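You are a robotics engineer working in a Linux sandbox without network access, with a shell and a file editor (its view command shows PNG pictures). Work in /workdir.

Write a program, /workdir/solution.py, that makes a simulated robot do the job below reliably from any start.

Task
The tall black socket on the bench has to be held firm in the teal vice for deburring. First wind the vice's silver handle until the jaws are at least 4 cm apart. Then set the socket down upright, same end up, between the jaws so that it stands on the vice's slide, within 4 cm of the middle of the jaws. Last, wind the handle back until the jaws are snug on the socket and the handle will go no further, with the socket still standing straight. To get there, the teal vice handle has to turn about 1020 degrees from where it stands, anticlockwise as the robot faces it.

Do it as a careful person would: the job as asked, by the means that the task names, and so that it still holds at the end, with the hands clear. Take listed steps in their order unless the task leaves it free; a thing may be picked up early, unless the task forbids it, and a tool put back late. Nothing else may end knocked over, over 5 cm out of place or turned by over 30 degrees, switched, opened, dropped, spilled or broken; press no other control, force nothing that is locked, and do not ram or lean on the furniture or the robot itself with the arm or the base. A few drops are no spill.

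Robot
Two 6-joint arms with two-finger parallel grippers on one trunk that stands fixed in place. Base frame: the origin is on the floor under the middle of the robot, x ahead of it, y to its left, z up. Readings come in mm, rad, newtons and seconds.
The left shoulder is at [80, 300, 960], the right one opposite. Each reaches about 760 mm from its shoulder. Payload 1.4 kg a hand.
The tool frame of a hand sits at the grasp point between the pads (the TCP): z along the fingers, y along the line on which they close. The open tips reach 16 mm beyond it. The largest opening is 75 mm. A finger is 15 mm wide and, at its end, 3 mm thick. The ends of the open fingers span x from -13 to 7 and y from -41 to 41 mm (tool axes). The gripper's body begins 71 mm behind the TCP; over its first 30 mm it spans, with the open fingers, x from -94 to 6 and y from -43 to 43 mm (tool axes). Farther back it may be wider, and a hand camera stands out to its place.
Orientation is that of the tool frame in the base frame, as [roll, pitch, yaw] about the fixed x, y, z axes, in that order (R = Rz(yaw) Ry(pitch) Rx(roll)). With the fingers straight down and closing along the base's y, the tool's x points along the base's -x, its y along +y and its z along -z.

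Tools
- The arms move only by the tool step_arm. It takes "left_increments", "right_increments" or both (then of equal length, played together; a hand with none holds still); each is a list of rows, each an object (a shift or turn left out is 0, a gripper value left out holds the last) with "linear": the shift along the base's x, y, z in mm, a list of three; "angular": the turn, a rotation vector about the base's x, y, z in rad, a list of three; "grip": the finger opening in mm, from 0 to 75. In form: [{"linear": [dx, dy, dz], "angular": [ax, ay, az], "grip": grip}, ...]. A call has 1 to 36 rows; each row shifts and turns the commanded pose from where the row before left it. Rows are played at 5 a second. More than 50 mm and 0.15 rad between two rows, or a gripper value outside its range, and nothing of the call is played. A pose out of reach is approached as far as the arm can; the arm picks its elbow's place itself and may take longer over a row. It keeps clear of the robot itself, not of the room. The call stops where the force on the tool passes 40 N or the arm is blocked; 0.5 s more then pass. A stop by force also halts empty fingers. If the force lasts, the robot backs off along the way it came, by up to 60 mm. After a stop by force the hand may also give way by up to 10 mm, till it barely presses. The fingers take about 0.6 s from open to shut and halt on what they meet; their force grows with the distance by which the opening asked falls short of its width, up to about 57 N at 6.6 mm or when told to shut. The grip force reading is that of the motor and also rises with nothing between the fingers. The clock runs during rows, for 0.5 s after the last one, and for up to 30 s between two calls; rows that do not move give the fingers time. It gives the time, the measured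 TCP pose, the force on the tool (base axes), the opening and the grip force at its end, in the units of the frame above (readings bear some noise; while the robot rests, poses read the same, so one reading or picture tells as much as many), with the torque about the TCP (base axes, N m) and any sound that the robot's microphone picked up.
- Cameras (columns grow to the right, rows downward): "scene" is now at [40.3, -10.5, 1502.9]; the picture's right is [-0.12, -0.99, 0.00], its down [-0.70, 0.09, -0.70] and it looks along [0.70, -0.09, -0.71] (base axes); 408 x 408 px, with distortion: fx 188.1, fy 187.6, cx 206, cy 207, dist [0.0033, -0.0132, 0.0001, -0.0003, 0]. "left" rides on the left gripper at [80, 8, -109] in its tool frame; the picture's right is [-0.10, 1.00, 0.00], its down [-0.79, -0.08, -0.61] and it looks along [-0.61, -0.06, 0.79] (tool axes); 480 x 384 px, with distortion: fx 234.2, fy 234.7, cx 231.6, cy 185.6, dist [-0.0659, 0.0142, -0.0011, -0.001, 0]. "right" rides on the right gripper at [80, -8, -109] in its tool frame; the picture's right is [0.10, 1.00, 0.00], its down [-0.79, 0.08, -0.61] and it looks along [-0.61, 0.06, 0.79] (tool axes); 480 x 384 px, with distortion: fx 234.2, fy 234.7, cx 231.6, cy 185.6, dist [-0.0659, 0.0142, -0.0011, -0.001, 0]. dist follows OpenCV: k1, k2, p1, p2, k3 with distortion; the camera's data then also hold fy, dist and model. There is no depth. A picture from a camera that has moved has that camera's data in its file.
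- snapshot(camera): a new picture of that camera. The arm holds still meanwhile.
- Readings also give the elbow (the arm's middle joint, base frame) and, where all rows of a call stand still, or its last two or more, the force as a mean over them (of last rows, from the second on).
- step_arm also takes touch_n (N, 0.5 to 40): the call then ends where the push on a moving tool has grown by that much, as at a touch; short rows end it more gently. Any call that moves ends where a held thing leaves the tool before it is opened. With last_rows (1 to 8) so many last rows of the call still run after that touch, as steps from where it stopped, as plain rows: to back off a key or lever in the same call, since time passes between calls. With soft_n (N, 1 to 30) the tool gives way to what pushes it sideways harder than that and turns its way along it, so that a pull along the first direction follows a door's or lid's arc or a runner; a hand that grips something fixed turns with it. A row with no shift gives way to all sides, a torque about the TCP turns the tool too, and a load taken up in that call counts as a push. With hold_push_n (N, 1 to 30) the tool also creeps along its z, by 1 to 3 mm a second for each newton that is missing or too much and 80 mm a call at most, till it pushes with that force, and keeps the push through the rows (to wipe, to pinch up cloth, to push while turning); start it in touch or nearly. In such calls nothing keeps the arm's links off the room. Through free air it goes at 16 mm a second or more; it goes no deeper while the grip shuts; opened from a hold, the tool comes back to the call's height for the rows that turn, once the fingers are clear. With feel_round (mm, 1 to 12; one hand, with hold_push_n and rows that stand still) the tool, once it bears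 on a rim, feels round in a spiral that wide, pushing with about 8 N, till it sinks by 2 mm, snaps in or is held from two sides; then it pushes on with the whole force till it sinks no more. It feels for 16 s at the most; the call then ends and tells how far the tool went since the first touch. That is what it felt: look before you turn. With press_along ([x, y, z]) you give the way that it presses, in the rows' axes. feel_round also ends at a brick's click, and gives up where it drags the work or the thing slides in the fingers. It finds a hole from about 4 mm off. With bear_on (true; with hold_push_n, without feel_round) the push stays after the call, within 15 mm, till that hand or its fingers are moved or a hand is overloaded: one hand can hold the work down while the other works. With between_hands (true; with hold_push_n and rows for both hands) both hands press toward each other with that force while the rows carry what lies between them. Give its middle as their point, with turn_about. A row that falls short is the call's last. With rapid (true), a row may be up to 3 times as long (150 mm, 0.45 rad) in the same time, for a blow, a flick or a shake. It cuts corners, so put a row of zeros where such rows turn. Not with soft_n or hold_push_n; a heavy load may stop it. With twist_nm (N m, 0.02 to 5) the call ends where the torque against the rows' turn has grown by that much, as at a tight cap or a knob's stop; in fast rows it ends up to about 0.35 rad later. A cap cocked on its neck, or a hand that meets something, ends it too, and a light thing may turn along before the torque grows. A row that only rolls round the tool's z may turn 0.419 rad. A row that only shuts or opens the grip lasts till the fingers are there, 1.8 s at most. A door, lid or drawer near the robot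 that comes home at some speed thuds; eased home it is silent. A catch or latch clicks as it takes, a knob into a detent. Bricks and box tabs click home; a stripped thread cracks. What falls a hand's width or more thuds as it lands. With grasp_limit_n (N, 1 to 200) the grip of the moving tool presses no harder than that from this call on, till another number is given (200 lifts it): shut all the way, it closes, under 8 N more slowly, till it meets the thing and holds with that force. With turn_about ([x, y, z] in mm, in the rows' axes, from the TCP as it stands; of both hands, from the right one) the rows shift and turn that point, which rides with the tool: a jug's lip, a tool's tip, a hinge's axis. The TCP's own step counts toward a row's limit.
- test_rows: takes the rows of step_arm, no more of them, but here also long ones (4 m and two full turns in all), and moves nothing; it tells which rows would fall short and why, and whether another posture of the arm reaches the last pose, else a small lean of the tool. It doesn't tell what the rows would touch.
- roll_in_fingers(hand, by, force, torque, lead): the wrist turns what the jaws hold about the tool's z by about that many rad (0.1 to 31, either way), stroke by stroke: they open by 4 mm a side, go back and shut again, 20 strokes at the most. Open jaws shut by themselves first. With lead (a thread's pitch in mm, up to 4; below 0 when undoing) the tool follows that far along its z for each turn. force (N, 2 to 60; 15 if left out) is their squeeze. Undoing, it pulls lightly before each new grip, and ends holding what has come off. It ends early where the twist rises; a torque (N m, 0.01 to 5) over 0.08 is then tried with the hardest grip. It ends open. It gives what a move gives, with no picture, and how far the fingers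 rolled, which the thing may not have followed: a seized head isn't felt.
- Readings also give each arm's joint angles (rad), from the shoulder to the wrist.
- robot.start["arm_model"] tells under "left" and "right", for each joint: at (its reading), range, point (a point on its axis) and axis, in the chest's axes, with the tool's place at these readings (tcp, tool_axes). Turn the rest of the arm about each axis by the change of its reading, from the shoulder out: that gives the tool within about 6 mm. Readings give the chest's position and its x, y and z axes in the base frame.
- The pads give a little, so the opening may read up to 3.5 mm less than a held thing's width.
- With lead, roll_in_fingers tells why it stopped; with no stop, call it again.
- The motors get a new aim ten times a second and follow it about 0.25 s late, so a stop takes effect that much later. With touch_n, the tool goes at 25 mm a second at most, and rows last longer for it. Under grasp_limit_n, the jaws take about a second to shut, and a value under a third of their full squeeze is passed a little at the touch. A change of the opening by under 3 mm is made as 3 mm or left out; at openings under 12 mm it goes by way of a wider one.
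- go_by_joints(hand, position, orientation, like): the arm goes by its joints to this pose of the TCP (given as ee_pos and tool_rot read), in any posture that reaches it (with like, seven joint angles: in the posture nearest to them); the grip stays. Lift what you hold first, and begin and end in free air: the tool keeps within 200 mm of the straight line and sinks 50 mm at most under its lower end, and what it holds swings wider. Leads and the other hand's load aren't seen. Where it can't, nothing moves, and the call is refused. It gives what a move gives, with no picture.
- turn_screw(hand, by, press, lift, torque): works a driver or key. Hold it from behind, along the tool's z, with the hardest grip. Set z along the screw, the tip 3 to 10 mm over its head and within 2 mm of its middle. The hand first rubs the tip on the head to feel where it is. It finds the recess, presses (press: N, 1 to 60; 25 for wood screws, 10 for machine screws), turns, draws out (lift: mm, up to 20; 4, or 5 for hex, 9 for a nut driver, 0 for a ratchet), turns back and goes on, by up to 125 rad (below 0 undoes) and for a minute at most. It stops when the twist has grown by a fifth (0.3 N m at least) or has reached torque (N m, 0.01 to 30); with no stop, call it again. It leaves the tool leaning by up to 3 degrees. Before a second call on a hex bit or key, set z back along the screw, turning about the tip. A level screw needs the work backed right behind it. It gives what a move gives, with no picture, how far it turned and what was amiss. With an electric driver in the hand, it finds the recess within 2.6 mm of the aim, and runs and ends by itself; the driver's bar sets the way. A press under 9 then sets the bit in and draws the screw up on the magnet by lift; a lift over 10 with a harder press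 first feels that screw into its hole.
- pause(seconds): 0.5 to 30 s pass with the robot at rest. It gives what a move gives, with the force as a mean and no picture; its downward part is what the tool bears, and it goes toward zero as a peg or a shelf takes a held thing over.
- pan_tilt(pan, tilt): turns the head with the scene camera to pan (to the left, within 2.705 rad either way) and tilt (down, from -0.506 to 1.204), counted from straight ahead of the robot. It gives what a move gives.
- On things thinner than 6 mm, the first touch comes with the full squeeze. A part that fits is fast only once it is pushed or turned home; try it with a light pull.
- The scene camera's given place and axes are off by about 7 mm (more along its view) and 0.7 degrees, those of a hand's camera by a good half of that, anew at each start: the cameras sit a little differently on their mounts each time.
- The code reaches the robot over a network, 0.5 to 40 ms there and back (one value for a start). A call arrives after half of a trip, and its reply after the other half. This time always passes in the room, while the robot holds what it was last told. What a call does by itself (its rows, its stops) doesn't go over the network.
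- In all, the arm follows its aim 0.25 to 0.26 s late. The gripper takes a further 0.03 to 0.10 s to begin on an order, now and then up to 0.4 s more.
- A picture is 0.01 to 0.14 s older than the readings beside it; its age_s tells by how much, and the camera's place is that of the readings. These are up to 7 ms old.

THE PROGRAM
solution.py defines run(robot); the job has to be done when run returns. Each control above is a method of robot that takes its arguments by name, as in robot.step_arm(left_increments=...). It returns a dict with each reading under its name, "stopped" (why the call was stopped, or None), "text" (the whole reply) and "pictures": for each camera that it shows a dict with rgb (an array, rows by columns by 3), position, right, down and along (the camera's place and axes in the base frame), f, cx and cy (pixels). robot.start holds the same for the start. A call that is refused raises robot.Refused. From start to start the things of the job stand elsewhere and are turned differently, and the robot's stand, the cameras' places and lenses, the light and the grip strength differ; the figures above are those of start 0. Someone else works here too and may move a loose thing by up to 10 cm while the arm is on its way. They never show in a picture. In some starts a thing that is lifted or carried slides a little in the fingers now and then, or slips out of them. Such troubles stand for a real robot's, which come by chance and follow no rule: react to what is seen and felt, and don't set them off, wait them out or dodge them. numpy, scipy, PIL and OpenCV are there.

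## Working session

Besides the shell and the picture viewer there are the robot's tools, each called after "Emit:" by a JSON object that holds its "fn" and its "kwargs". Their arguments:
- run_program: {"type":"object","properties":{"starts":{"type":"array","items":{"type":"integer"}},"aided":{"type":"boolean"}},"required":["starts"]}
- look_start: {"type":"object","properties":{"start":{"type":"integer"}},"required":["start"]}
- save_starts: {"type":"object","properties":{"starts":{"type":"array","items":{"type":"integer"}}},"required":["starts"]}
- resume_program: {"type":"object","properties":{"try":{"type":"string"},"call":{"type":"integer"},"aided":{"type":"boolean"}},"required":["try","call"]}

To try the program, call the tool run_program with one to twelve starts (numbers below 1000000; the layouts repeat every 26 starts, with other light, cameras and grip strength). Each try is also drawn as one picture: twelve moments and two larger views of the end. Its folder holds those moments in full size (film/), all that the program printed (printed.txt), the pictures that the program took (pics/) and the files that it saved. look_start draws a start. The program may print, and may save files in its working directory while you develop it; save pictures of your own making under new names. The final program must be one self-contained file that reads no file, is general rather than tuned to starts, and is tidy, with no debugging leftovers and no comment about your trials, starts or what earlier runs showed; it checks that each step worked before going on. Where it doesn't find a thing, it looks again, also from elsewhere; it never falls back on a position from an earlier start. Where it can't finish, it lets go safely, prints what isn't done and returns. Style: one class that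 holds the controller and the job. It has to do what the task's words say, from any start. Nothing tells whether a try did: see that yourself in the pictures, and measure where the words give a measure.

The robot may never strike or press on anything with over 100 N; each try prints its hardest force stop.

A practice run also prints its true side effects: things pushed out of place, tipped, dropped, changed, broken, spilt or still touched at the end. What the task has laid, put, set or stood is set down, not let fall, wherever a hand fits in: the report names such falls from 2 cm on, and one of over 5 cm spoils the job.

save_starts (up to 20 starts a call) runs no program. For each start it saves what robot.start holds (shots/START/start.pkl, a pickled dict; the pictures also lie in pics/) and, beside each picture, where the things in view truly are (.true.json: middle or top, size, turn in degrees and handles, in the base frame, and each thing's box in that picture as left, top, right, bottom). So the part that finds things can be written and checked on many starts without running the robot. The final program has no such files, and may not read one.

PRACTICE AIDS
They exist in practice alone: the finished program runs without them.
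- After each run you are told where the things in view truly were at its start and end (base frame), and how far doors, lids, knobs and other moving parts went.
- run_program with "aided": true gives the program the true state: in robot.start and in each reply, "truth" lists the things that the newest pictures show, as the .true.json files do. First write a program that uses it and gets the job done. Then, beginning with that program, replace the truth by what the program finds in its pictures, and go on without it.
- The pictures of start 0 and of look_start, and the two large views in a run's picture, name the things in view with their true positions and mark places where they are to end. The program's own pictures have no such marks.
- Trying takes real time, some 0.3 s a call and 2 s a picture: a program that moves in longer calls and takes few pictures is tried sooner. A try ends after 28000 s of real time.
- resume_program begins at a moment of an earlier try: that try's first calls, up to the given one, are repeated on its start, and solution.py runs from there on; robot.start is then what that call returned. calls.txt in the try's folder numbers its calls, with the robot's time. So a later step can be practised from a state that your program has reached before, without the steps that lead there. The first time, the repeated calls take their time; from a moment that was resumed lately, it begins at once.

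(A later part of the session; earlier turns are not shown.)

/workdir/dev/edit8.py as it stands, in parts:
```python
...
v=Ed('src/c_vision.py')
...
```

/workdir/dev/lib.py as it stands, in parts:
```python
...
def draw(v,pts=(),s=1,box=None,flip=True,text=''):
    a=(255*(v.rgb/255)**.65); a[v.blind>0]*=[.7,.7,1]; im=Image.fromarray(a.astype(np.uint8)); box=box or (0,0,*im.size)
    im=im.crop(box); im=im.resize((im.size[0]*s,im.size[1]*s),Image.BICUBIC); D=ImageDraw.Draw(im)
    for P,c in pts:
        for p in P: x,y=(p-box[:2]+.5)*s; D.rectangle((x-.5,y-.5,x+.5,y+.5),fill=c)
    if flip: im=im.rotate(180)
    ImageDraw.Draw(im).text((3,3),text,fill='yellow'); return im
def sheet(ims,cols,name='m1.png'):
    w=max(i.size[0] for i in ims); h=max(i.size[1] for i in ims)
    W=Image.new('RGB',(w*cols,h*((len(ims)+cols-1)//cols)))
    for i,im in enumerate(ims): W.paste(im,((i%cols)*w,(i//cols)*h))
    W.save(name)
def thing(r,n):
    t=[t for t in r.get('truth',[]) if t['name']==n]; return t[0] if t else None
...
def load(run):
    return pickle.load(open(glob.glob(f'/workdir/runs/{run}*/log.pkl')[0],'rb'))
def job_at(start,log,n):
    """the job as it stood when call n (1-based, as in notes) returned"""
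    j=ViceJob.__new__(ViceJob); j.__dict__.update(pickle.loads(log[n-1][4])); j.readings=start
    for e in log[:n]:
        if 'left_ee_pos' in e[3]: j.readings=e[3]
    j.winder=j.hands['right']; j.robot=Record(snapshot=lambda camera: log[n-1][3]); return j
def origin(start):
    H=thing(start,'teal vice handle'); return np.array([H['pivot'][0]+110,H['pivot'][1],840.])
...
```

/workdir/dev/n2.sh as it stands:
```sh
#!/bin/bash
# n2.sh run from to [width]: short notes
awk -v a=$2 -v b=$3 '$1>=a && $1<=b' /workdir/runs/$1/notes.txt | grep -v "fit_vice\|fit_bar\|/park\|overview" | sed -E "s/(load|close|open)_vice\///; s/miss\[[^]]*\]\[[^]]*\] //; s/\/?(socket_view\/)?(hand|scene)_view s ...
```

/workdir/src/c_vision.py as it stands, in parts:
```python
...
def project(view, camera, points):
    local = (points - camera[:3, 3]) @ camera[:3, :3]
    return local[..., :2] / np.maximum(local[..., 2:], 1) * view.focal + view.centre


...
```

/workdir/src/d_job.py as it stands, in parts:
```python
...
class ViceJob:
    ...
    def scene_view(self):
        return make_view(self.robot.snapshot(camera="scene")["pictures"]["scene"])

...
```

```bash
cd /workdir && sed -n 1,340p src/d_job.py
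```

```text
# ---------------------------------------------------------------- the job

class ViceJob:
    """Opens the vice, stands the socket in it and winds it tight."""

    def __init__(self, robot):
        self.robot, self.readings = robot, robot.start
        self.hands = {side: self.make_hand(side) for side in SIDES}
        self.winder = self.hands["right"]
        self.frame = self.bench_edge = None
        self.gap, self.gap_looks = None, 0
        self.bar = self.first_bar = None
        self.to_do = ["open the vice", "stand the socket in the vice", "tighten the vice"]

    def make_hand(self, side):
        model, chest = self.readings["arm_model"][side], np.array(self.readings["chest position"])
        arm = Record(rest=np.array(model["at"])[JOINTS], axes=unit(np.array(model["axis"])[JOINTS]),
                     points=np.array(model["point"])[JOINTS] + chest, limits=np.array(model["range"])[JOINTS],
                     tool=make_pose(model["tcp"] + chest,
                                    Rotation.from_matrix(np.transpose(model["tool_axes"])).as_matrix()))
        hand = Record(side=side, sign=SIDES[side], arm=arm, drive=np.zeros(6), trim=np.zeros(6), load=0.0,
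                      body=body_points(SIDES[side]), offset=np.zeros(3), twist=np.zeros(3),
                      located=False, parked=False, held=None)
        hand.aim = self.read_pose(hand)
        view = make_view(self.readings["pictures"][side])
        nominal = np.linalg.inv(hand.aim) @ view.pose
        mount, share = fit_mount(view, nominal, self.width(hand))
        hand.mount = mount if share > 0.4 else nominal
        return hand

    # ------------------------------------------------------------ readings and motion

    def read_pose(self, hand):
        return make_pose(self.readings[hand.side + "_ee_pos"],
                         Rotation.from_euler("xyz", self.readings[hand.side + "_tool_rot"]).as_matrix())

    def joints(self, hand):
        angles = np.array(self.readings[hand.side + "_joint angles"])[JOINTS]
        return arm_joints(hand.arm, self.read_pose(hand), angles)[0]

    def width(self, hand):
        return self.readings[hand.side + "_grip_width"]

    def tool(self, hand):
        """Where the tool is in the vice frame, going by the readings and the last look."""
        return about_roll_axis(np.linalg.inv(self.frame) @ self.read_pose(hand), hand.offset, hand.twist)

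    def as_read(self, hand, pose):
        return self.frame @ about_roll_axis(pose, -hand.offset, -hand.twist)

    def play(self, hand, rows):
        """Plays rows; tells whether they all ran."""
        for first in range(0, len(rows), 36):
            self.readings = self.robot.step_arm(**{hand.side + "_increments": rows[first:first + 36]})
            if self.readings["stopped"] or "out of reach" in self.readings["text"]:
                hand.aim = self.read_pose(hand)
                return False
        return True

    def drive(self, hand, poses, step, load=None, grip=None):
        """Leads the read pose along straight lines, aiming ahead of it by the joints' friction and give."""
        path, joints, rows = [self.read_pose(hand)], self.joints(hand), []
        for pose in poses:
            path += poses_between(path[-1], pose, step, step / 220, 1 if load is None else 4)
        for pose, hand.load in zip(path[1:], np.linspace(hand.load, hand.load if load is None else load,
                                                         len(path))[1:]):
            before, joints = joints, arm_joints(hand.arm, pose, joints)[0]
            hand.drive = np.clip(hand.drive + (joints - before) / 0.001, -1, 1)
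            lever = pose[:3, :3] @ hand.held.middle if hand.held else np.zeros(3)
            torques = hand.load * np.r_[Z, np.cross(lever, Z)] @ arm_pose(hand.arm, joints)[1] / 1000
            lead = joints + FRICTION * hand.drive + hand.trim + GIVE * torques
            goal = arm_pose(hand.arm, np.clip(lead, *(hand.arm.limits.T + ((0.01,), (-0.01,)))))[0]
            for aim in poses_between(hand.aim, goal, 42, 0.148):
                rows.append({"linear": (aim - hand.aim)[:3, 3].tolist(),
                             "angular": turn_between(hand.aim, aim).tolist()})
                hand.aim = aim
        if grip is not None:
            rows[0]["grip"] = float(grip)
        hand.goal, hand.parked = joints, False
        return self.play(hand, rows + [{}, {}])

    def move(self, hand, *poses, step=28, grip=None, within=np.inf):
        """Moves through free air by way of these poses; tells whether it got within so many mm of the last."""
        poses = [self.as_read(hand, pose) for pose in poses]
        for _ in range(4):
            if not self.drive(hand, poses, step, grip=grip):
                return False
            lag = np.clip(hand.goal - self.joints(hand), -0.012, 0.012)
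            hand.trim = np.clip(hand.trim + 0.25 * lag, -0.03, 0.03)
            if np.linalg.norm((self.read_pose(hand) - arm_pose(hand.arm, hand.goal)[0])[:3, 3]) < within:
                return True
            poses, grip = poses[-1:], None
        return False

    def press(self, hand, pose, step=28, load=None, grip=None):
        """Moves while the hand, or what it holds, touches something."""
        return self.drive(hand, [self.as_read(hand, pose)], step, load, grip)

    def set_grip(self, hand, opening):
        self.play(hand, [{"grip": float(opening)}, {}, {}])

    def withdraw(self, hand):
        """Draws a hand straight back until it is well in front of the vice and the bench."""
        pose = self.tool(hand)
        if pose[0, 3] > CLEAR_X + 15:
            self.move(hand, shifted(pose, pose[:3, 2] * (1, 1, 0) * (CLEAR_X - pose[0, 3]) / max(pose[0, 2], 0.5)))

    def park(self, hand):
        """Tucks an arm in, and only then swings it outward, clear of the shelves and of the other arm."""
        if not hand.parked:
            if hand.located:
                self.withdraw(hand)
            self.drive(hand, [arm_pose(hand.arm, joints)[0] for joints in PARKING], 28)
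            hand.parked = True

    # ------------------------------------------------------------ looking

    def scene_view(self):
        return make_view(self.robot.snapshot(camera="scene")["pictures"]["scene"])

    def survey(self):
        """Finds the vice and the bench with the head camera, turning the head if need be."""
        found = find_vice(make_view(self.readings["pictures"]["scene"]))
        for pan, tilt in ((0.0, 0.75), (0.5, 0.75), (-0.5, 0.75), (0.0, 0.5), (0.0, 1.0)):
            if found:
                break
            for hand in self.hands.values():
                self.park(hand)
            self.robot.pan_tilt(pan=pan, tilt=tilt)
            found = find_vice(self.scene_view())
        if not found:
            raise RuntimeError("the vice was not found")
        self.frame, self.gap, self.bench_edge = found.frame, found.gap, found.bench_edge

    def shapes(self, gap=None):
        return vice_solids(self.gap if gap is None else gap, self.bar, self.bench_edge)

    def hand_view(self, hand):
        view = make_view(self.robot.snapshot(camera=hand.side)["pictures"][hand.side])
        blind_to_gripper(view, hand.mount, self.width(hand))
        return view

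    def look_at_vice(self, hand, doubt, gap_doubt=0.3):
        """Corrects the tool's pose, which may be off by doubt mm, from a picture of the vice."""
        view, fits = self.hand_view(hand), []
        if hand.held:
            self.follow_held(hand, view)
        spread = [doubt] * 3 + [min(doubt / 250, 0.05)] * 3 + [gap_doubt]
        for search in (4 * doubt, 0, 8 * doubt):
            fits.append(fit_vice(view, self.tool(hand) @ hand.mount, self.gap, self.shapes, spread, search))
            if fits[-1].share > 0.75:
                break
        fit = max(fits, key=lambda one: one.share)
        if fit.share < 0.6:
            return None
        hand.offset, hand.twist = pose_gap(np.linalg.inv(self.frame) @ self.read_pose(hand),
                                           fit.camera @ np.linalg.inv(hand.mount))
        hand.located, fit.view = True, view
        return fit

    def look_at_jaws(self, hand, doubt):
        """As look_at_vice, and also refines the gap between the jaws."""
        fit = self.look_at_vice(hand, doubt, 3.0)
        if fit:
            self.gap_looks += 1
            self.gap += (fit.gap - self.gap) / self.gap_looks
        return fit

    def note_bar(self, angle):
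        self.gap -= (angle - self.bar) * GAP_PER_RAD
        self.bar = angle

    def overview(self, hand):
        """Takes a hand to a safe place in front of the vice, and from there measures the vice and its bar."""
        for other in self.hands.values():
            if other is not hand:
                self.park(other)
        for aside, height in ((130, 125), (170, 150), (90, 165)):
            self.move(hand, make_pose((CLEAR_X, hand.sign * aside, height),
                                      hand_axes(-hand.sign * aside / 340, 24 * DEG)), grip=75)
            fit = self.look_at_jaws(hand, 12 if hand.located else 25)
            if fit:
                angle, merit = fit_bar(fit.view, fit.camera, fit.gap, np.arange(-90, 90, 2) * DEG + (self.bar or 0.0))
                if merit > 0.75:
                    if self.bar is None:
                        self.bar = self.first_bar = angle
                    self.note_bar(angle)
                    return
        raise RuntimeError("the hand's camera does not show the vice and its handle")

    # ------------------------------------------------------------ the handle

    def bar_pose(self, roll, back):
        """The tool so many mm short of the bar, with the wrist's roll axis on the vice's screw."""
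        axes = hand_axes(0, 0, roll)
        return make_pose((BAR_X - self.gap - back, 0, SCREW_HEIGHT) - axes @ ROLL_AXIS, axes)

    def roll(self, hand):
        across = self.tool(hand)[:3, 0]
        return np.arctan2(across[1], -across[2])

    def face_handle(self, hand, roll):
        """Goes to the pose in front of the bar, rolling the way that the wrist allows."""
        rolls = np.linspace(self.roll(hand), roll, 3)[1:]
        return self.move(hand, *[self.bar_pose(angle, STAND_OFF) for angle in rolls])

    def wind(self, goal):
        """Winds the handle to this angle, stroke by stroke; tells whether it stuck before that."""
        hand, way, misses, gripped = self.winder, np.sign(goal - self.bar), 0, True
        self.move(hand, self.bar_pose(0, STAND_OFF + 15), grip=BAR_OPENING)
        while way * (goal - self.bar) > 7 * DEG:
            if misses > 3:
                raise RuntimeError("the handle could not be gripped")
            self.face_handle(hand, -way * np.pi / 2)
            if not self.look_at_jaws(hand, 10) or not gripped:
                self.leave_handle()
                self.move(hand, self.bar_pose(0, STAND_OFF + 15), grip=BAR_OPENING)
            roll = way * ((way * self.bar + WIDEST_ROLL) % np.pi - WIDEST_ROLL)
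            self.face_handle(hand, roll)
            if self.move(hand, self.bar_pose(roll, 4), step=12):
                self.set_grip(hand, 0)
            gripped = 5 < self.width(hand) < 14
            stuck = gripped and self.stroke(hand, roll, way * min(way * (goal - self.bar), np.pi / 2 - way * roll))
            self.press(hand, self.tool(hand), grip=BAR_OPENING)
            self.set_grip(hand, BAR_OPENING)
            self.move(hand, self.bar_pose(self.roll(hand), STAND_OFF), step=12)
            if stuck:
                return True
            misses += not gripped
        return False

    def stroke(self, hand, roll, angle):
        """Turns the gripped bar, in short steps where the jaws near the socket; tells whether it stuck."""
        way, shut, start = np.sign(angle), self.width(hand), self.bar
        done = 0.0
        while done < abs(angle):
            free = (self.gap - 2 * SOCKET_RADIUS - 1.8) / GAP_PER_RAD if way > 0 else np.inf
            done = min(done + np.clip(free, 7 * DEG, 61 * DEG), abs(angle))
            ran = self.press(hand, self.bar_pose(roll + way * done, 4))
            self.note_bar(start + self.roll(hand) - roll)
            if not ran or done - way * (self.bar - start) > TIGHT_LAG or self.width(hand) > shut + 2:
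                return True
        return False

    def open_vice(self):
        """Winds the jaws apart and leaves the bar upright, out of the way of the hand."""
        for _ in range(3):
            goal = min(self.first_bar - OPENING_TURN, self.bar - (WIDE_GAP - 1.5 - self.gap) / GAP_PER_RAD)
            goal = np.pi * np.floor(goal / np.pi + 0.05)
            if goal < self.bar - 10 * DEG:
                self.wind(goal)
                self.leave_handle()
            if self.gap > WIDE_GAP - 2 and abs(np.sin(self.bar)) < 0.25:
                return
        raise RuntimeError("the jaws do not open far enough")

    def leave_handle(self):
        self.move(self.winder, self.bar_pose(0, STAND_OFF + 15))
        self.overview(self.winder)

    # ------------------------------------------------------------ the socket

    def find_socket(self):
        """The socket where the head camera shows it on the bench, standing or lying, or None."""
        spots = np.array([(x, y, 0) for x in np.arange(self.bench_edge + 5, 200, 4)
                          for y in np.arange(-460, 300, 4) if abs(y) > 40 and np.hypot(x - 39, y) > 90])
        for hand in self.hands.values():
            self.park(hand)
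        for _ in range(2):
            view, finds = self.scene_view(), []
            camera = np.linalg.inv(self.frame) @ view.pose
            for axis in RESTING_AXES:
                middles = spots + resting_height(axis) * Z
                light = sample(view.light, project(view, camera, middles[:, None] + np.outer(range(-20, 30, 10), axis)))
                black = np.median(light, axis=1) < np.median(light) - 0.45
                if black.any():
                    finds.append(search_socket(view, camera, middles[black], axis))
            socket = max(finds, key=lambda find: find.merit + 0.1 * find.axis[2], default=None)
            if socket and socket.merit > 0.6:
                return socket
        return None

    def slot(self):
        return np.array([-1.5 - self.gap / 2, 0, SLIDE_TOP + SOCKET_LENGTH / 2])

    def heading(self, hand, point):
        """The way from the arm's base to a point, along which it reaches farthest."""
        way = point - apply(np.linalg.inv(self.frame), hand.arm.points[0]) - hand.offset
        return np.arctan2(way[1], way[0])

    def slot_heading(self, hand):
        """The heading for the vice's slot, slanted enough for the camera to pass beside the handle."""
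        return -hand.sign * max(-hand.sign * self.heading(hand, self.slot()), 20 * DEG)

    def grasp_pose(self, hand, middle, pitch):
        """The tool's pose with the pads on the top of an upright socket."""
        heading = self.heading(hand, middle)
        rise = SOCKET_LENGTH / 2 - GRIP_LENGTH + 7 / np.cos(pitch) + 4 * np.tan(pitch)
        return make_pose(middle + turn(Z * heading) @ (-4, 0, rise), hand_axes(heading, pitch))

    def ease(self, hand, shapes, poses, opening=None):
        """How far the elbow stays bent at the last of these poses; 0 if out of reach or too near the vice or bench.

        Where their opening is given, the fingers too have to keep off the vice.
        """
        for pose in poses:
            if clearance(shapes, apply(pose, hand.body)) < 7:
                return 0.0
            if opening and any(clearance(shapes[:-1], apply(pose, finger_outline(opening, side))) < 4
                               for side in (1, -1)):
                return 0.0
        joints, miss = arm_joints(hand.arm, self.as_read(hand, poses[-1]), REACHING)
        return min(joints[2], EASY_ELBOW) * (miss < 0.5 and joints[2] > LEAST_ELBOW)

    def best_pitch(self, hand, *middles):
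        """How easily, and at what pitch, a hand holds the socket at all these places; below 0 if it cannot."""
        shapes, choices = self.shapes(), [(-1.0, 0.0)]
        for pitch in np.arange(6, 34, 3) * DEG:
            ease = min(self.ease(hand, shapes, [self.grasp_pose(hand, middle, pitch)]) for middle in middles)
            if ease:
                choices.append((ease - abs(pitch - 24 * DEG) / 2, pitch))
        return max(choices)

    def plan(self, middle):
        """Which hand takes the socket, at what pitch, and to which spot on the bench if not into the vice."""
        def onward(hand, source):
            ease, pitch = self.best_pitch(hand, self.slot() + ENTRY_LIFT * Z, source)
            return ease - 0.1 * (hand.sign * source[1] < 0), pitch

        plans = [(*onward(hand, middle), hand, None) for hand in self.hands.values()]
        if max(plan[0] for plan in plans) < EASY_ELBOW - 0.35:
            for inward, aside in product((40, 60), (-185, -160, -140)):
                spot = np.array([self.bench_edge + inward, aside, SOCKET_LENGTH / 2])
                then = max(onward(hand, spot)[0] for hand in self.hands.values())
                for hand in self.hands.values():
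                    ease, pitch = self.best_pitch(hand, middle, spot)
                    plans.append((min(ease, then) - 0.25 + then / 10, pitch, hand, spot))
        ease, pitch, hand, spot = max(plans, key=lambda plan: plan[0])
```

```bash
cd /workdir && sed -n 340,660p src/d_job.py
```

```text
        ease, pitch, hand, spot = max(plans, key=lambda plan: plan[0])
        if ease < 0:
            raise RuntimeError("the socket is out of reach")
        return hand, pitch, spot

    def socket_view(self, hand):
        """A hand camera's view without the bench's red edge, which outshines the socket's outline, and its pose."""
        view = self.hand_view(hand)
        view.blind |= cv2.dilate(red_pixels(view).astype(np.uint8), np.ones((11, 11)))
        return view, self.tool(hand) @ hand.mount

    def follow_held(self, hand, view):
        """Measures how the socket sits in the fingers, and hides it from the view."""
        held = hand.held
        axes = np.array([turn(Y * angle) @ held.axis for angle in np.arange(-12, 13, 2) * DEG])
        tops = held.middle + np.outer(SOCKET_LENGTH / 2 + np.arange(-14, 5), held.axis)
        middles = (tops[:, None] - axes * SOCKET_LENGTH / 2).reshape(-1, 3)
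        found = search_socket(view, hand.mount, middles, np.tile(axes, (len(tops), 1)), least_seen=12)
        fit = fit_socket(view, hand.mount, found.middle, found.axis, [2, 0.5, 2, 0.01, 0.02, 0.01])
        if found.merit > 0.55 and fit.share > 0.7:
            held.middle, held.axis = fit.middle, fit.axis
        blind_to(view, hand.mount, socket_outline(held.middle, held.axis, hand.mount[:3, 3]))

    def holds_socket(self, hand):
        return abs(self.width(hand) - 2 * SOCKET_RADIUS + 1.5) < 3.5

    def grip_socket(self, hand, socket):
        """Shuts the fingers on the socket and takes up its weight; tells whether it is held."""
        to_tool, opening = np.linalg.inv(self.tool(hand)), min(self.width(hand), 75)
        top = apply(to_tool, socket.middle + socket.axis * SOCKET_LENGTH / 2) * (1, 0, 1)
        axis = unit(to_tool[:3, :3] @ socket.axis * (1, 0, 1))
        self.set_grip(hand, 0)
        if not self.holds_socket(hand):
            self.set_grip(hand, opening)
            return False
        hand.held = Record(middle=top - axis * SOCKET_LENGTH / 2, axis=axis, source=socket.middle)
        return self.press(hand, self.tool(hand), load=SOCKET_WEIGHT)

    def pick(self, hand, middle, pitch):
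        """Closes in on the standing socket, look by look, grips it and lifts it; tells whether it is held."""
        def short_of(back):
            pose = self.grasp_pose(hand, middle, pitch)
            return shifted(pose, back * (0.3 * Z - turn(Z * self.heading(hand, middle)) @ X))

        self.move(hand, short_of((middle[0] - CLEAR_X) / np.cos(self.heading(hand, middle))), short_of(85), grip=75)
        for back, doubt in ((35, 32), (0, 14), (0, 10), (0, 10), (0, 10), (None, 10)):
            socket = locate_socket(*self.socket_view(hand), middle, doubt)
            if not socket:
                return False
            middle = socket.middle
            miss = turn(-Z * self.heading(hand, middle)) @ (short_of(0) - self.tool(hand))[:3, 3]
            if np.all(np.abs(miss) < (2.5, 2, 2)) or back is None:
                break
            if not self.move(hand, short_of(back), step=12):
                return False
        return self.grip_socket(hand, socket) and self.carry(hand, middle + 25 * Z, step=8)

    def carry_pose(self, hand, middle, heading=None):
        """The tool's pose with the held socket upright at this place."""
        axis = hand.held.axis
        axes = hand_axes(self.heading(hand, middle) if heading is None else heading, np.arctan2(-axis[2], -axis[0]))
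        axes = turn(np.cross(axes @ axis, Z)) @ axes
        return make_pose(middle - axes @ hand.held.middle, axes)

    def held_at(self, hand):
        return apply(self.tool(hand), hand.held.middle)

    def carry(self, hand, *middles, heading=None, **options):
        """Moves the held socket by way of these places; tells whether it got there, still held."""
        ran = self.move(hand, *[self.carry_pose(hand, middle, heading) for middle in middles], **options)
        return ran and self.holds_socket(hand)

    def carry_to(self, hand, goal):
        """Carries the socket to a place beside the vice, over the vice if that lies between."""
        here, way = self.held_at(hand), []
        if here[1] * goal[1] < 0:
            over = np.array([-60, np.sign(goal[1]) * 90, JAW_TOP + SOCKET_LENGTH / 2 + 20])
            way = [(*here[:2], max(here[2], 120)), over * (1, -1, 1), over, (*goal[:2], max(goal[2], 120))]
        return self.carry(hand, *np.array([*way, goal]))

    def let_go(self, hand, pose):
        """Lowers the socket until its weight is taken, and opens the fingers a little."""
        self.press(hand, pose, step=3)
        self.press(hand, shifted(pose, -Z), load=0.0)
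        for more in (4, 9):
            self.set_grip(hand, 2 * SOCKET_RADIUS + more)
        hand.held = None

    def set_down(self, hand, middle, heading=None):
        """Stands the socket, held by its top, at this place and draws the hand away."""
        pose = self.carry_pose(hand, middle, heading)
        self.let_go(hand, pose)
        self.move(hand, shifted(pose, 32 * Z - 6 * pose[:3, 2]), step=8, within=7)
        self.withdraw(hand)

    def stand_on_bench(self, hand, spot):
        """Sets the held socket down at a spot on the bench, going by a look at the vice on the way."""
        if self.carry_to(hand, spot + 25 * Z):
            self.follow_held(hand, self.hand_view(hand))
            if self.carry(hand, spot + 10 * Z, step=8):
                self.set_down(hand, spot)

    def lowest_middle(self, hand):
        """The middle of the held socket in the vice, as low as the slide and the jaws under the fingers let it."""
        middle, shapes = self.slot(), self.shapes()
        fingers = finger_points(2 * SOCKET_RADIUS)
        while clearance(shapes, apply(self.carry_pose(hand, middle, self.slot_heading(hand)), fingers)) < 0:
            middle = middle + Z / 2
        return middle

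    def beside_slot(self, hand, distance):
        return self.lowest_middle(hand) + (0, hand.sign * distance, ENTRY_LIFT)

    def line_up(self, hand, distance, slack):
        """Brings the held socket so far from the jaws' middle, until a picture shows it in line with the slot."""
        for _ in range(5):
            if not self.carry(hand, self.beside_slot(hand, distance), heading=self.slot_heading(hand), step=10):
                return False
            if self.look_at_vice(hand, 12 if distance > 100 else 8):
                if np.all(np.abs(self.held_at(hand) - self.beside_slot(hand, distance)) < slack):
                    return True
        return False

    def insert(self, hand):
        """Brings the held socket between the jaws from the hand's own side and sets it down."""
        if not self.carry_to(hand, self.beside_slot(hand, 135)):
            return False
        for distance, slack in ((120, 15), (90, (2.5, 6, 4)), (58, (3, 8, 5)), (28, (3, 8, 5)), (0, (3, 5, 6))):
            if not self.line_up(hand, distance, slack):
                return False
        self.set_down(hand, self.lowest_middle(hand), self.slot_heading(hand))
        return True

    def free_hand(self, hand):
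        """After a carry that failed: stands the socket back on the bench if it is still held."""
        if self.holds_socket(hand):
            here = self.held_at(hand)
            if abs(here[1]) < 120 and here[2] < JAW_TOP:
                self.carry(hand, np.array([here[0], np.sign(here[1] + hand.sign * 20) * 135, here[2] + 5]),
                           heading=self.slot_heading(hand), step=10)
            self.stand_on_bench(hand, hand.held.source)
        if hand.held and not self.holds_socket(hand):
            hand.held, hand.load = None, 0.0
            self.move(hand, shifted(self.tool(hand), 30 * Z))

    def stands_in_vice(self, hand):
        """Whether the socket's top shows above the jaws, where it is when it stands on the slide."""
        spots = self.slot() + np.array(list(product(np.arange(-9, 10, 1.5), np.arange(-24, 25, 1.5), [0])))
        for aside in (60, 30):
            self.move(hand, make_pose((-165, hand.sign * aside, 215), hand_axes(-hand.sign * aside / 150, 32 * DEG)),
                      grip=75)
            seen = self.look_at_vice(hand, 12)
            if seen:
                found = search_socket(seen.view, seen.camera, spots, Z, self.shapes(), least_seen=8)
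                fit = fit_socket(seen.view, seen.camera, found.middle, Z, [3] * 3 + [0.005] * 3, self.shapes())
                if found.merit > 0.6 and fit.share > 0.6:
                    return True
        return False

    # ------------------------------------------------------------ a socket that has fallen over

    def examine(self, middle):
        """The socket near this place, seen closely from several sides, with its axis toward its open end; or None."""
        hand = self.hands["left" if middle[1] > 0 else "right"]
        self.overview(hand)
        shapes, looks = self.shapes(), []
        for bearing in (5, 45, 25):
            axes = hand_axes(-hand.sign * bearing * DEG, 55 * DEG)
            poses = [make_pose((*middle[:2], 115) - back * axes[:, 2] * (1, 1, 0), axes) for back in (100, 150, 200)]
            pose = next((pose for pose in poses if self.ease(hand, shapes, poses_between(from_front(pose), pose, 20, 1), 90)), None)
            if pose is not None and self.move(hand, *[from_front(pose)] * (not looks), pose, grip=75):
                view, camera = self.socket_view(hand)
                looks.append([Record(view=view, camera=camera, **vars(trace_socket(
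                    view, camera, np.r_[middle[:2], resting_height(axis)], axis, 35, 2.0))) for axis in (Z, X)])
        self.move(hand, from_front(self.tool(hand)))
        if not looks:
            return None
        looks = max(zip(*looks), key=lambda seen: sum(look.merit + 0.05 * look.axis[2] for look in seen))
        socket, signs = max(looks, key=lambda look: look.merit), 0.0
        for look in looks:
            label, near, hole = top_signs(look.view, look.camera, look)
            signs += round(look.axis @ socket.axis) * (np.clip(label, -2, 2) + (hole != 0) * near * np.clip((hole - 0.15) / 0.1, -1, 1))
        socket.axis = socket.axis * np.sign(signs)
        return socket if socket.merit > 0.75 else None

    def plan_raising(self, middle, top):
        """A hold on the lying socket, and the tool's pose for putting it down in that hold.

        The socket is stood up where that can be done; if not, it is laid down where it is easier to take.
        """
        def standing(hold):
            for aside in (-190, -165, -140) if hold.stands else ():
                spot = np.array([self.bench_edge + 45, aside, SOCKET_LENGTH / 2])
                yield socket_frame(spot, Z, turn(Z * self.heading(hold.hand, spot)) @ X) @ hold.grasp

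        def lying(hold, askew, spot):
            for bearing in (90 - askew, 90 + askew, askew - 90, -90 - askew):
                way = turn(Z * (self.heading(hold.hand, spot) + bearing * DEG)) @ X
                yield from lying_holds(spot, way, hold.grasp)

        shapes, holds = self.shapes(), []
        for hand, end, along, lean in product(self.hands.values(), (1, -1), (-20, 0, 20), (-42, -30, -15, 8, 20, 33)):
            grasp = make_pose((-8, 0, along), hand_axes(0, lean * DEG))
            for rank, pose in enumerate(lying_holds(middle, end * top, grasp)):
                ease = self.ease(hand, shapes, way_down(pose), LYING_OPENING)
                if ease:
                    holds.append(Record(hand=hand, grasp=grasp, take=pose, stands=end > 0 and lean > 0 and along >= 0,
                                        ease=ease - rank / 50 - abs(along) / 500 - abs(lean) / 500))
        holds.sort(key=lambda hold: -hold.ease)
        spots = [np.array([self.bench_edge + 45, -200, SOCKET_RADIUS]), middle]
        for goal in [None, *product((0, 25, 50, 75), spots)]:
            for hold in holds[:24] if goal else holds:
                puts = [(self.ease(hold.hand, shapes, way_down(pose), LYING_OPENING), pose)
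                        for pose in (lying(hold, *goal) if goal else standing(hold))
                        if np.linalg.norm(turn_between(hold.take, pose)) < 135 * DEG]
                ease, put = max(puts, key=lambda choice: choice[0], default=(0, None))
                if ease:
                    return hold, put, goal
        raise RuntimeError("the socket has fallen over where it cannot be reached")

    def raise_socket(self, socket):
        """Takes the lying socket and stands it up, or else lays it down where that is easier."""
        socket.middle[2] = SOCKET_RADIUS
        hold, put, _ = self.plan_raising(socket.middle, socket.axis)
        hand, take = hold.hand, hold.take
        grasp = np.linalg.inv(socket_frame(socket.middle, socket.axis, -Z)) @ take
        if hand.parked:
            self.overview(hand)
        high = way_down(take)[0]
        arrived = self.move(hand, from_front(high), high, shifted(high, -45 * Z), grip=LYING_OPENING)
        for back, doubt in ((35, 20), (0, 6)):
            socket = trace_socket(*self.socket_view(hand), socket.middle, socket.axis, doubt, doubt / 80)
            take = socket_frame(socket.middle, socket.axis, -Z) @ grasp
            arrived = arrived and socket.merit > 0.6 and self.move(hand, shifted(take, -back * take[:3, 2]), step=10)
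        if arrived and self.grip_socket(hand, socket):
            way = way_down(take)[1::-1]
            if take[1, 3] * put[1, 3] < 0:
                way += [make_pose((-60, np.sign(pose[1, 3]) * 110, JAW_TOP + 75), put[:3, :3]) for pose in (take, put)]
            self.move(hand, *way, way_down(put)[0], shifted(put, 12 * Z), step=18)
            if self.holds_socket(hand):
                self.let_go(hand, shifted(put, -3 * Z))
        hand.held, hand.load = None, 0.0
        high, near, _ = way_down(self.tool(hand))
        self.move(hand, near, high, from_front(high), step=15)

    # ------------------------------------------------------------ the steps

    def fetch(self, middle):
        """Takes the standing socket into the vice or, if it has to change hands, nearer; tells how that ended."""
        self.overview(self.plan(middle)[0])
        hand, pitch, spot = self.plan(middle)
        if hand.parked:
            self.overview(hand)
        if not self.pick(hand, middle, pitch) and not hand.held:
            return "missed"
        if self.holds_socket(hand):
            if spot is not None:
                self.stand_on_bench(hand, spot)
            elif self.insert(hand) and self.stands_in_vice(hand):
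                return "in the vice"
        if hand.held:
            self.free_hand(hand)
        if hand.held:
            raise RuntimeError("the socket could not be set down")
        return "moved"

    def load_vice(self):
        """Brings the socket into the vice, looking for it anew whenever it is not where it was meant to be."""
        outcome = None
        for _ in range(12):
            socket = self.find_socket()
            if socket and (outcome in ("missed", "raised") or socket.axis[2] < 0.7):
                socket = self.examine(socket.middle)
            if not socket:
                self.overview(self.winder)
                if self.stands_in_vice(self.winder):
                    return
                raise RuntimeError("the socket is nowhere to be seen")
            if socket.axis[2] < -0.7:
                raise RuntimeError("the socket stands on its open end")
            if socket.axis[2] < 0.7:
                self.raise_socket(socket)
                outcome = "raised"
            else:
                outcome = self.fetch(np.r_[socket.middle[:2], SOCKET_LENGTH / 2])
            if outcome == "in the vice":
                return
        raise RuntimeError("the socket could not be brought into the vice")

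    def close_vice(self):
        """Winds the jaws onto the socket until the handle sticks."""
        self.overview(self.winder)
        for _ in range(3):
            stuck = self.wind(self.bar + (self.gap - 2 * SOCKET_RADIUS + 3) / GAP_PER_RAD)
            if not stuck or self.gap < 2 * SOCKET_RADIUS + 2:
                break
        self.move(self.winder, self.bar_pose(0, STAND_OFF + 15))
        if not stuck or self.gap >= 2 * SOCKET_RADIUS + 2:
            raise RuntimeError("the jaws do not come up against the socket")
        self.withdraw(self.winder)
        if not self.stands_in_vice(self.winder):
            raise RuntimeError("the socket is not seen standing in the vice")

    def run(self):
        try:
            self.survey()
            self.overview(self.winder)
            for step in (self.open_vice, self.load_vice, self.close_vice):
                step()
                self.to_do.pop(0)
        except (RuntimeError, self.robot.Refused) as trouble:
            print(f"Stopped because {trouble}. Not done: {'; '.join(self.to_do)}.")
        else:
            print("The socket stands clamped in the vice.")
        for hand in self.hands.values():
            self.park(hand)


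def run(robot):
    ViceJob(robot).run()
```

```bash
cd /workdir && cat dev/logger.py dev/x3.py; dev/n2.sh 018_start9 0 1000 150 | tail -70; cat runs/018_start9/printed.txt | tail
```

```text
# ---- development logger
import pickle, traceback
np.set_printoptions(precision=1, suppress=True, linewidth=200)
LOG, NOTES = [], []
def note(*a):
    NOTES.append(f"{len(LOG):3d} " + " ".join(f"{x:.2f}" if isinstance(x, float) else str(x) for x in a))
class Spy:
    def __init__(s, robot): s.r = robot; s.start = robot.start; s.Refused = robot.Refused; s.truth = {t['name']: t for t in robot.start.get('truth', [])}; s.job = None; H = s.truth.get('teal vice handle'); s.O = H and np.array([H['pivot'][0] + 110, H['pivot'][1], 840.])
    def __getattr__(s, name):
        def call(**k):
            r = getattr(s.r, name)(**k)
            tag = "/".join(f.name for f in traceback.extract_stack() if hasattr(ViceJob, f.name) and f.name not in ('run', 'play', 'drive'))
            j = s.job; state = None
            if j is not None and j.frame is not None:
                state = pickle.dumps(dict(frame=j.frame, gap=j.gap, bar=j.bar, bench_edge=j.bench_edge, hands=j.hands, first_bar=j.first_bar, gap_looks=j.gap_looks))
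            LOG.append((name, tag, k, dict(r), state))
            for t in r.get('truth', []): s.truth[t['name']] = t
            tr = ""
            if s.truth and 'truth' in r:
                H = s.truth['teal vice handle']; O = s.O; now = {t['name'] for t in r['truth']}
                if 'impact socket' in now: S = s.truth['impact socket']; tr += f" S{np.array(S['centre']) - O} t{S['tilt']}"
                if 'teal vice handle' in now: tr += f" H{H['now']:.0f}"
            if name == 'step_arm' and j is not None and j.frame is not None:
                side = next(iter(k)).split('_')[0]; h = j.hands[side]; j.readings = r
                g = arm_pose(h.arm, h.goal)[0] if hasattr(h, 'goal') else j.read_pose(h); p = j.read_pose(h)
                note(tag, side[0], f"t{r['time_s']:.0f} at{j.tool(h)[:3, 3]} miss{(p - g)[:3, 3]}{np.degrees(turn_between(g, p))} el{r[side + '_joint angles'][3]:.2f} w{r[side + '_grip_width']}" + tr,
                     *([r['stopped']] if r['stopped'] else []), *[l for l in r['text'].split('\n') if 'out of reach' in l or 'sound' in l or 'hear' in l or 'leant' in l or 'left the' in l])
            else: note(tag, name, k, tr)
            return r
        return call
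def spy_on(name, show):
    f = globals()[name]
    def g(*a, **k):
        r = f(*a, **k); note('     ' + name, show(r, *a, **k)); return r
    globals()[name] = g
def spy_method(name, show):
    f = getattr(ViceJob, name)
    def g(self, *a, **k):
        r = f(self, *a, **k); note('     ' + name, show(self, r, *a)); return r
    setattr(ViceJob, name, g)
spy_on('fit_mount', lambda r, v, m, o: f"{(r[0] - m)[:3, 3]} {r[1]:.2f}")
spy_on('fit_vice', lambda r, v, c, g, *a, **k: f"share {r.share:.2f} n{r.count} d{(r.camera - c)[:3, 3]}{np.degrees(turn_between(c, r.camera))} gap {g:.1f}>{r.gap:.1f}")
spy_on('fit_bar', lambda r, *a: f"{r[0] / DEG:.0f} {r[1]:.2f}")
def sock(r): return "None" if not r else f"{r.middle} yaw {np.degrees(np.arctan2(r.axis[1], r.axis[0])):.0f} up {np.degrees(np.arcsin(r.axis[2])):.0f} m{getattr(r, 'merit', 0):.2f} s{getattr(r, 'share', 0):.2f}"
spy_on('locate_socket', lambda r, *a, **k: sock(r))
spy_on('trace_socket', lambda r, *a, **k: sock(r))
spy_on('top_signs', lambda r, *a, **k: np.round(r, 2).tolist())
spy_method('find_socket', lambda s, r: sock(r))
spy_method('examine', lambda s, r, m: sock(r))
spy_method('follow_held', lambda s, r, h, v: f"{h.held.middle} {np.degrees(np.arctan2(-h.held.axis[2], -h.held.axis[0])):.0f}")
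spy_method('plan_raising', lambda s, r, m, t: f"{r[0].hand.side} ease {r[0].ease:.2f} grasp {r[0].grasp[:3, 3]} lean {np.degrees(np.arcsin(-r[0].grasp[2, 2])):.0f} pitch {np.degrees(np.arcsin(-r[0].take[2, 2])):.0f} goal {r[2]}")
spy_method('plan', lambda s, r, m: f"{r[0].side} {r[1] / DEG:.0f} {r[2]}")
def run(robot):
    spy = Spy(robot)
    try:
        spy.job = job = ViceJob(spy); job.run()
    except Exception:
        note(traceback.format_exc()); print(traceback.format_exc())
    finally:
        open('notes.txt', 'w').write("\n".join(NOTES) + "\n"); pickle.dump((dict(robot.start), LOG), open('log.pkl', 'wb'))

def trial(self):
    self.survey(); self.overview(self.winder)
    socket = self.find_socket(); self.overview(self.plan(socket.middle)[0])
    hand, pitch, _ = self.plan(socket.middle)
    rng = np.random.default_rng(int(self.robot.start['pictures']['scene']['rgb'].sum()))
    if self.pick(hand, socket.middle, pitch):
        self.carry(hand, hand.held.source + (rng.uniform(-5, 5), rng.uniform(0, 50), rng.uniform(45, 90)), heading=self.heading(hand, socket.middle) + rng.uniform(-0.3, 0.3))
        self.set_grip(hand, 75); hand.held, hand.load = None, 0.0
    for _ in range(5):
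        socket = self.find_socket(); socket = socket and self.examine(socket.middle)
        if not socket or abs(socket.axis[2]) > 0.7: break
        self.raise_socket(socket)
    print('RESULT', sock(socket), self.robot.truth['impact socket'].get('tilt'))
ViceJob.run = trial
 7 plan right 24 None
 8 pick/move r t18 at[-115.4 -240.3 94.2] el2.27 w74.9 S[-33. -220. 37.] t0
 9 pick PIC S[-33. -220. 37.] t0
 9 locate_socket [-27.5 -221.3 38.7] yaw 97 up 89 m0.00 s0.97
 10 pick/move r t20 at[-67.1 -229.3 78.7] el2.08 w74.9 S[-33. -220. 37.] t0
 11 pick PIC S[-33. -220. 37.] t0
 11 locate_socket [-28.2 -220.2 38. ] yaw 117 up 89 m0.00 s0.91
 12 pick/move r t22 at[-32.2 -221.2 68.4] el1.93 w74.9 S[-33. -220. 37.] t0
 13 pick PIC S[-33. -220. 37.] t0
 13 locate_socket [-28.5 -219.6 37.8] yaw 120 up 89 m0.00 s0.97
 14 pick/grip_socket/set_grip r t24 at[-32.4 -220.7 67.6] el1.92 w33.2 S[-33. -220. 38.] t1
 15 pick/grip_socket/press r t26 at[-32.1 -220.2 69.1] el1.92 w33.2 S[-33. -220. 38.] t1
 16 pick/carry/move r t28 at[-32.7 -220.8 91.8] el1.89 w33.2 S[-34. -219. 59.] t1
 17 carry/move r t29 at[-31.3 -219.3 146.9] el1.74 w33.2 S[-33. -220. 115.] t1
 18 set_grip r t31 at[-24.9 -218. 169.2] el1.73 w74.5 S[-97. -214. 17.] t91
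 21 find_socket PIC S[-96. -213. 17.] t91
 21 find_socket [-91.5 -216. 17.4] yaw 150 up 0 m0.98 s0.00
 24 examine/move r t43 at[-152.5 -219.3 112.5] el1.71 w74.5 S[-96. -213. 17.] t91
 25 examine PIC S[-96. -213. 17.] t91
 25 trace_socket [-86.8 -193.7 32.8] yaw 0 up 90 m0.32 s0.00
 25 trace_socket [-93.4 -217.2 17.2] yaw -28 up 0 m0.93 s0.00
 26 examine/move r t45 at[-133. -257.4 114. ] el1.50 w74.5 S[-96. -213. 17.] t91
 27 examine PIC S[-96. -213. 17.] t91
 27 trace_socket [-69.8 -229.8 43.3] yaw 0 up 90 m0.42 s0.00
 27 trace_socket [-93.6 -219.5 17.2] yaw -33 up 0 m0.94 s0.00
 28 examine/move r t47 at[-141.8 -241.7 114.5] el1.66 w74.5 S[-96. -213. 17.] t91
 29 examine PIC S[-96. -213. 17.] t91
 29 trace_socket [-93.2 -234.6 28.3] yaw 0 up 90 m0.40 s0.00
 29 trace_socket [-94.1 -216.6 16.6] yaw -26 up 0 m0.94 s0.00
 30 examine/move r t49 at[-228.2 -244.2 115.9] el2.02 w74.5 S[-96. -213. 17.] t91
 30 top_signs [0.1, -1.0, 1.01]
 30 top_signs [0.03, -1.0, 0.0]
 30 top_signs [-0.02, -1.0, 0.0]
 30 examine [-94.1 -216.6 16.6] yaw 154 up -0 m0.94 s0.00
 30 plan_raising right ease 1.00 grasp [-8. 0. 0.] lean -15 pitch 67 goal (0, array([-63.5, -200. , 17.4]))
 31 rs/move r t55 at[-105.9 -221.9 110.6] el1.17 w47.6 S[-96. -213. 17.] t91
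 32 rs PIC S[-96. -213. 17.] t91
 32 trace_socket [-95.2 -214.8 17.8] yaw 151 up 0 m0.94 s0.00
 33 rs/move r t58 at[-106.8 -221.6 55.3] el1.39 w47.6 S[-96. -213. 17.] t91
 34 rs PIC S[-96. -213. 17.] t91
 34 trace_socket [-94.7 -213.6 14.5] yaw 151 up 0 m0.96 s0.00
 35 rs/move r t59 at[-97.9 -216.6 20.2] el1.40 w47.6 S[-96. -213. 17.] t90
 36 rs/grip_socket/set_grip r t61 at[-94.8 -214.5 21.4] el1.40 w33.9 S[-95. -214. 17.] t90
 37 rs/grip_socket/press r t62 at[-93.4 -213.9 22.4] el1.40 w33.9 S[-94. -214. 17.] t90
 38 rs/move r t70 at[-78.5 -215.3 159.6] el0.75 w33.9 S[-77. -211. 152.] t94
 39 rs/move r t73 at[-65.9 -200.1 39.6] el1.22 w33.9 S[-65. -196. 32.] t93
 40 rs/let_go/press r t75 at[-65. -200.7 26.5] el1.26 w33.9 S[-64. -195. 19.] t92
 41 rs/let_go/press r t77 at[-65.2 -201.2 25.3] el1.26 w33.9 S[-64. -195. 19.] t92
 42 rs/let_go/set_grip r t78 at[-65.4 -200.9 24. ] el1.26 w38.8 S[-62. -195. 17.] t90
 43 rs/let_go/set_grip r t79 at[-65.3 -199.6 22.2] el1.25 w43.8 S[-62. -195. 17.] t90
 44 rs/move r t84 at[-230. -212.6 157.4] el1.73 w43.8 S[-62. -195. 17.] t90
 46 find_socket PIC S[-62. -195. 17.] t90
 46 find_socket [16.5 264. 17.4] yaw 90 up 0 m0.65 s0.00
 51 examine/move l t98 at[-40.1 267.9 111.4] el1.07 w74.9 S[-62. -195. 17.] t90
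 52 examine PIC S[-62. -195. 17.] t90
 52 trace_socket [5.6 250.2 49.5] yaw 0 up 90 m0.50 s0.00
 52 trace_socket [-9.4 229.7 12.2] yaw 59 up 0 m0.68 s0.00
 53 examine/move l t100 at[-44.9 322.4 113.4] el0.66 w74.9 S[-62. -195. 17.] t90
 54 examine PIC S[-62. -195. 17.] t90
 54 trace_socket [-5. 238.1 42. ] yaw 0 up 90 m0.41 s0.00
 54 trace_socket [-11.5 240.8 23.6] yaw 37 up 0 m0.54 s0.00
 55 examine/move l t102 at[-35.6 288.1 114.7] el0.94 w74.9 S[-62. -195. 17.] t90
 56 examine PIC S[-62. -195. 17.] t90
 56 trace_socket [16.7 292.5 49. ] yaw 0 up nan m0.54 s0.00
 56 trace_socket [21. 288.9 18. ] yaw -16 up 0 m0.64 s0.00
 57 examine/move l t105 at[-227. 286.3 118.5] el2.01 w74.9 S[-62. -195. 17.] t90
 57 top_signs [-0.89, -1.0, 0.0]
 57 top_signs [-0.41, 1.0, 0.0]
 57 top_signs [0.77, -1.0, -0.01]
 57 examine None
solution.py:1323: RuntimeWarning: invalid value encountered in arcsin
  def sock(r): return "None" if not r else f"{r.middle} yaw {np.degrees(np.arctan2(r.axis[1], r.axis[0])):.0f} up {np.degrees(np.arcsin(r.axis[2])):.0f} m{getattr(r, 'merit', 0):.2f} s{getattr(r, 'share', 0):.2f}"
RESULT None 90
```

```bash
cd /workdir && cat dev/lib.py dev/show.py dev/v13.py; dev/n2.sh 018_start2 0 1000 150 | grep -A3 -B1 "find_socket\|examine [N\[]\|top_signs" | tail -40; ls runs/018_start9 runs/018_start9/pics | head -40
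```

```text
import sys,pickle,json,glob,time
from PIL import Image,ImageDraw
exec(''.join(open(f'/workdir/src/{n}.py').read() for n in('a_head','b_geometry','c_vision')))
np.set_printoptions(precision=2,suppress=True,linewidth=170)
def rpy(a): return Rotation.from_euler('xyz',a).as_matrix()
def toolpose(r,h): return make_pose(r[h+'_ee_pos'],rpy(r[h+'_tool_rot']))
def draw(v,pts=(),s=1,box=None,flip=True,text=''):
    a=(255*(v.rgb/255)**.65); a[v.blind>0]*=[.7,.7,1]; im=Image.fromarray(a.astype(np.uint8)); box=box or (0,0,*im.size)
    im=im.crop(box); im=im.resize((im.size[0]*s,im.size[1]*s),Image.BICUBIC); D=ImageDraw.Draw(im)
    for P,c in pts:
        for p in P: x,y=(p-box[:2]+.5)*s; D.rectangle((x-.5,y-.5,x+.5,y+.5),fill=c)
    if flip: im=im.rotate(180)
    ImageDraw.Draw(im).text((3,3),text,fill='yellow'); return im
def sheet(ims,cols,name='m1.png'):
    w=max(i.size[0] for i in ims); h=max(i.size[1] for i in ims)
    W=Image.new('RGB',(w*cols,h*((len(ims)+cols-1)//cols)))
    for i,im in enumerate(ims): W.paste(im,((i%cols)*w,(i//cols)*h))
    W.save(name)
def thing(r,n):
    t=[t for t in r.get('truth',[]) if t['name']==n]; return t[0] if t else None
def looks(run):
    start,log=pickle.load(open(f'/workdir/runs/{run}/log.pkl','rb')); last=start; mounts={}
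    H=thing(start,'teal vice handle'); O=np.array([H['pivot'][0]+110,H['pivot'][1],840.]); ang=1620
    for h in SIDES:
        v=make_view(start['pictures'][h]); nom=np.linalg.inv(toolpose(start,h))@v.pose
        mounts[h]=fit_mount(v,nom,start[h+'_grip_width'])[0]
    S=thing(start,'impact socket')
    for i,(name,tag,k,r,cmd) in enumerate(log):
        if 'left_ee_pos' in r: last=r
        if thing(r,'teal vice handle'): ang=thing(r,'teal vice handle')['now']
        S=thing(r,'impact socket') or S
        if name=='snapshot':
            c=k['camera']; v=make_view(r['pictures'][c]); cam=v.pose
            if c!='scene':
                cam=toolpose(last,c)@mounts[c]; blind_to_gripper(v,mounts[c],last[c+'_grip_width'])
            yield Record(i=i,tag=tag,c=c,view=v,camera=shifted(cam,-O),O=O,ang=ang,gap=ang/60,last=last,mount=mounts.get(c),S=np.array(S['centre'])-O,tilt=S['tilt'],
                         tool=shifted(toolpose(last,c),-O) if c!='scene' else None)
exec(open('/workdir/src/d_job.py').read())
def load(run):
    return pickle.load(open(glob.glob(f'/workdir/runs/{run}*/log.pkl')[0],'rb'))
def job_at(start,log,n):
    """the job as it stood when call n (1-based, as in notes) returned"""
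    j=ViceJob.__new__(ViceJob); j.__dict__.update(pickle.loads(log[n-1][4])); j.readings=start
    for e in log[:n]:
        if 'left_ee_pos' in e[3]: j.readings=e[3]
    j.winder=j.hands['right']; j.robot=Record(snapshot=lambda camera: log[n-1][3]); return j
def origin(start):
    H=thing(start,'teal vice handle'); return np.array([H['pivot'][0]+110,H['pivot'][1],840.])
def relook(run,side):
    """(n, tag, joints, true tool pose in base frame, load, share, job)"""
    start,log=load(run); O=origin(start); out=[]
    for n,(name,tag,k,r,st) in enumerate(log,1):
        if name=='snapshot' and k['camera']==side and 'look_at_vice' in tag:
            j=job_at(start,log,n); h=j.hands[side]; H=thing(r,'teal vice handle')
            f=j.look_at_vice(h,12 if h.located else 25) if 'insert' not in tag else j.look_at_vice(h,6)
            if f: out.append(Record(n=n,tag=tag,q=j.joints(h),T=shifted(j.tool(h),O),load=h.load,share=f.share,h=h,j=j,read=j.read_pose(h),drive=h.drive))
    return out
from lib import *
start,log=load(sys.argv[1]); ims=[]; s=int(sys.argv[2])
for n in map(int,sys.argv[3:]):
    name,tag,k,r,_=log[n-1]; v=make_view(r['pictures'][k['camera']]); ims.append(draw(v,s=s,flip=k['camera']!='scene',text=f"{n} {tag}"))
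sheet(ims,min(len(ims),4//s if s>1 else 4))
from lib import *
ims=[]
for a in sys.argv[1:]:
    run,n=a.split(':'); n=int(n); start,log=pickle.load(open(f'runs/{run}/log.pkl','rb')); O=origin(start)
    j=job_at(start,log,n); h=j.hands[log[n-1][2]['camera']]; v,cam=j.socket_view(h); S=thing(log[n-1][3],'impact socket')
    c=project(v,cam,np.array(S['centre'])-O).astype(int)
    ims.append(draw(v,s=2,box=(c[0]-90,c[1]-80,c[0]+90,c[1]+80),text=a))
sheet(ims,4)
 0 fit_mount [6.2 -1.2 -12.3] 0.85
 5 find_socket PIC S[-33. -220. 37.] t0
 5 find_socket [-30.4 -220. 37.5] yaw 0 up 90 m0.90 s0.00
 5 plan right 18 None
 7 plan right 18 None
 8 pick/move r t19 at[-117.9 -241.5 91.3] el2.30 w75.0 S[-33. -220. 37.] t0
--
 18 set_grip r t31 at[-31.9 -206.9 142.8] el1.81 w74.7 S[-95. -208. 17.] t91
 21 find_socket PIC S[-95. -208. 17.] t91
 21 find_socket [-90.4 -208. 17.4] yaw 0 up 0 m0.91 s0.00
 24 examine/move r t44 at[-148.1 -212.2 112.4] el1.55 w74.7 S[-95. -208. 17.] t91
 25 examine PIC S[-95. -208. 17.] t91
 25 trace_socket [-123.2 -217.1 25.6] yaw 0 up 90 m0.61 s0.00
--
 30 examine/move r t51 at[-228.3 -233.7 118.2] el1.95 w74.7 S[-95. -208. 17.] t91
 30 top_signs [-0.0, -1.0, 1.12]
 30 top_signs [0.04, -1.0, 0.36]
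 30 top_signs [-0.0, -1.0, 1.25]
 30 examine [-90. -205.9 17.9] yaw -176 up -0 m0.95 s0.00
 30 plan_raising right ease 0.99 grasp [-8. 0. 0.] lean -30 pitch 60 goal (0, array([-62.4, -200. , 17.4]))
 31 rs/move r t56 at[-107.9 -205.8 113.8] el1.15 w47.7 S[-95. -208. 17.] t91
 32 rs PIC S[-95. -208. 17.] t91
--
 44 rs/move r t85 at[-228.6 -224.5 159.6] el1.98 w44.3 S[-51. -202. 17.] t90
 46 find_socket PIC S[-51. -202. 17.] t90
 46 find_socket [21.6 264. 17.4] yaw 75 up 0 m0.62 s0.00
 49 examine/move l t97 at[-37.3 270.3 115.9] el1.08 w75.0 S[-51. -202. 17.] t90
 50 examine PIC S[-51. -202. 17.] t90
 50 trace_socket [26.7 248.1 42.3] yaw 0 up 90 m0.52 s0.00
--
 53 examine/move l t101 at[-231.2 285.6 115.2] el1.99 w75.0 S[-51. -202. 17.] t90
 53 top_signs [0.82, -1.0, 0.0]
 53 top_signs [0.59, -1.0, -0.0]
 53 examine None
runs/018_start9:
calls.txt
film
film.png
log.pkl
notes.txt
pics
printed.txt
solution.py

runs/018_start9/pics:
000_left.json
000_left.png
000_right.json
000_right.png
000_scene.json
000_scene.png
004_right.json
004_right.png
006_scene.json
006_scene.png
008_right.json
008_right.png
011_right.json
011_right.png
013_right.json
013_right.png
015_right.json
015_right.png
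026_scene.json
026_scene.png
028_right.json
028_right.png
031_right.json
031_right.png
033_right.json
033_right.png
035_right.json
035_right.png
040_right.json
```

```bash
cd /workdir && cat > dev/v16.py <<'E'
from lib import *
ims=[]
for a in sys.argv[1:]:
    run,n=a.split(':'); n=int(n); start,log=pickle.load(open(f'runs/{run}/log.pkl','rb')); O=origin(start)
    j=job_at(start,log,n); v=j.scene_view(); cam=np.linalg.inv(j.frame)@v.pose; S=thing(log[n-1][3],'impact socket')
    c=project(v,cam,np.array(S['centre'])-O).astype(int)
    ims.append(draw(v,s=8,box=(c[0]-24,c[1]-24,c[0]+24,c[1]+24),text=a,flip=False))
    ims.append(draw(v,s=2,box=(110,110,302,302),text=a,flip=False))
sheet(ims,4)
E
python3 dev/v16.py 018_start9:46 018_start2:46 018_start9:21 018_start2:21
```

```text
(no output)
```

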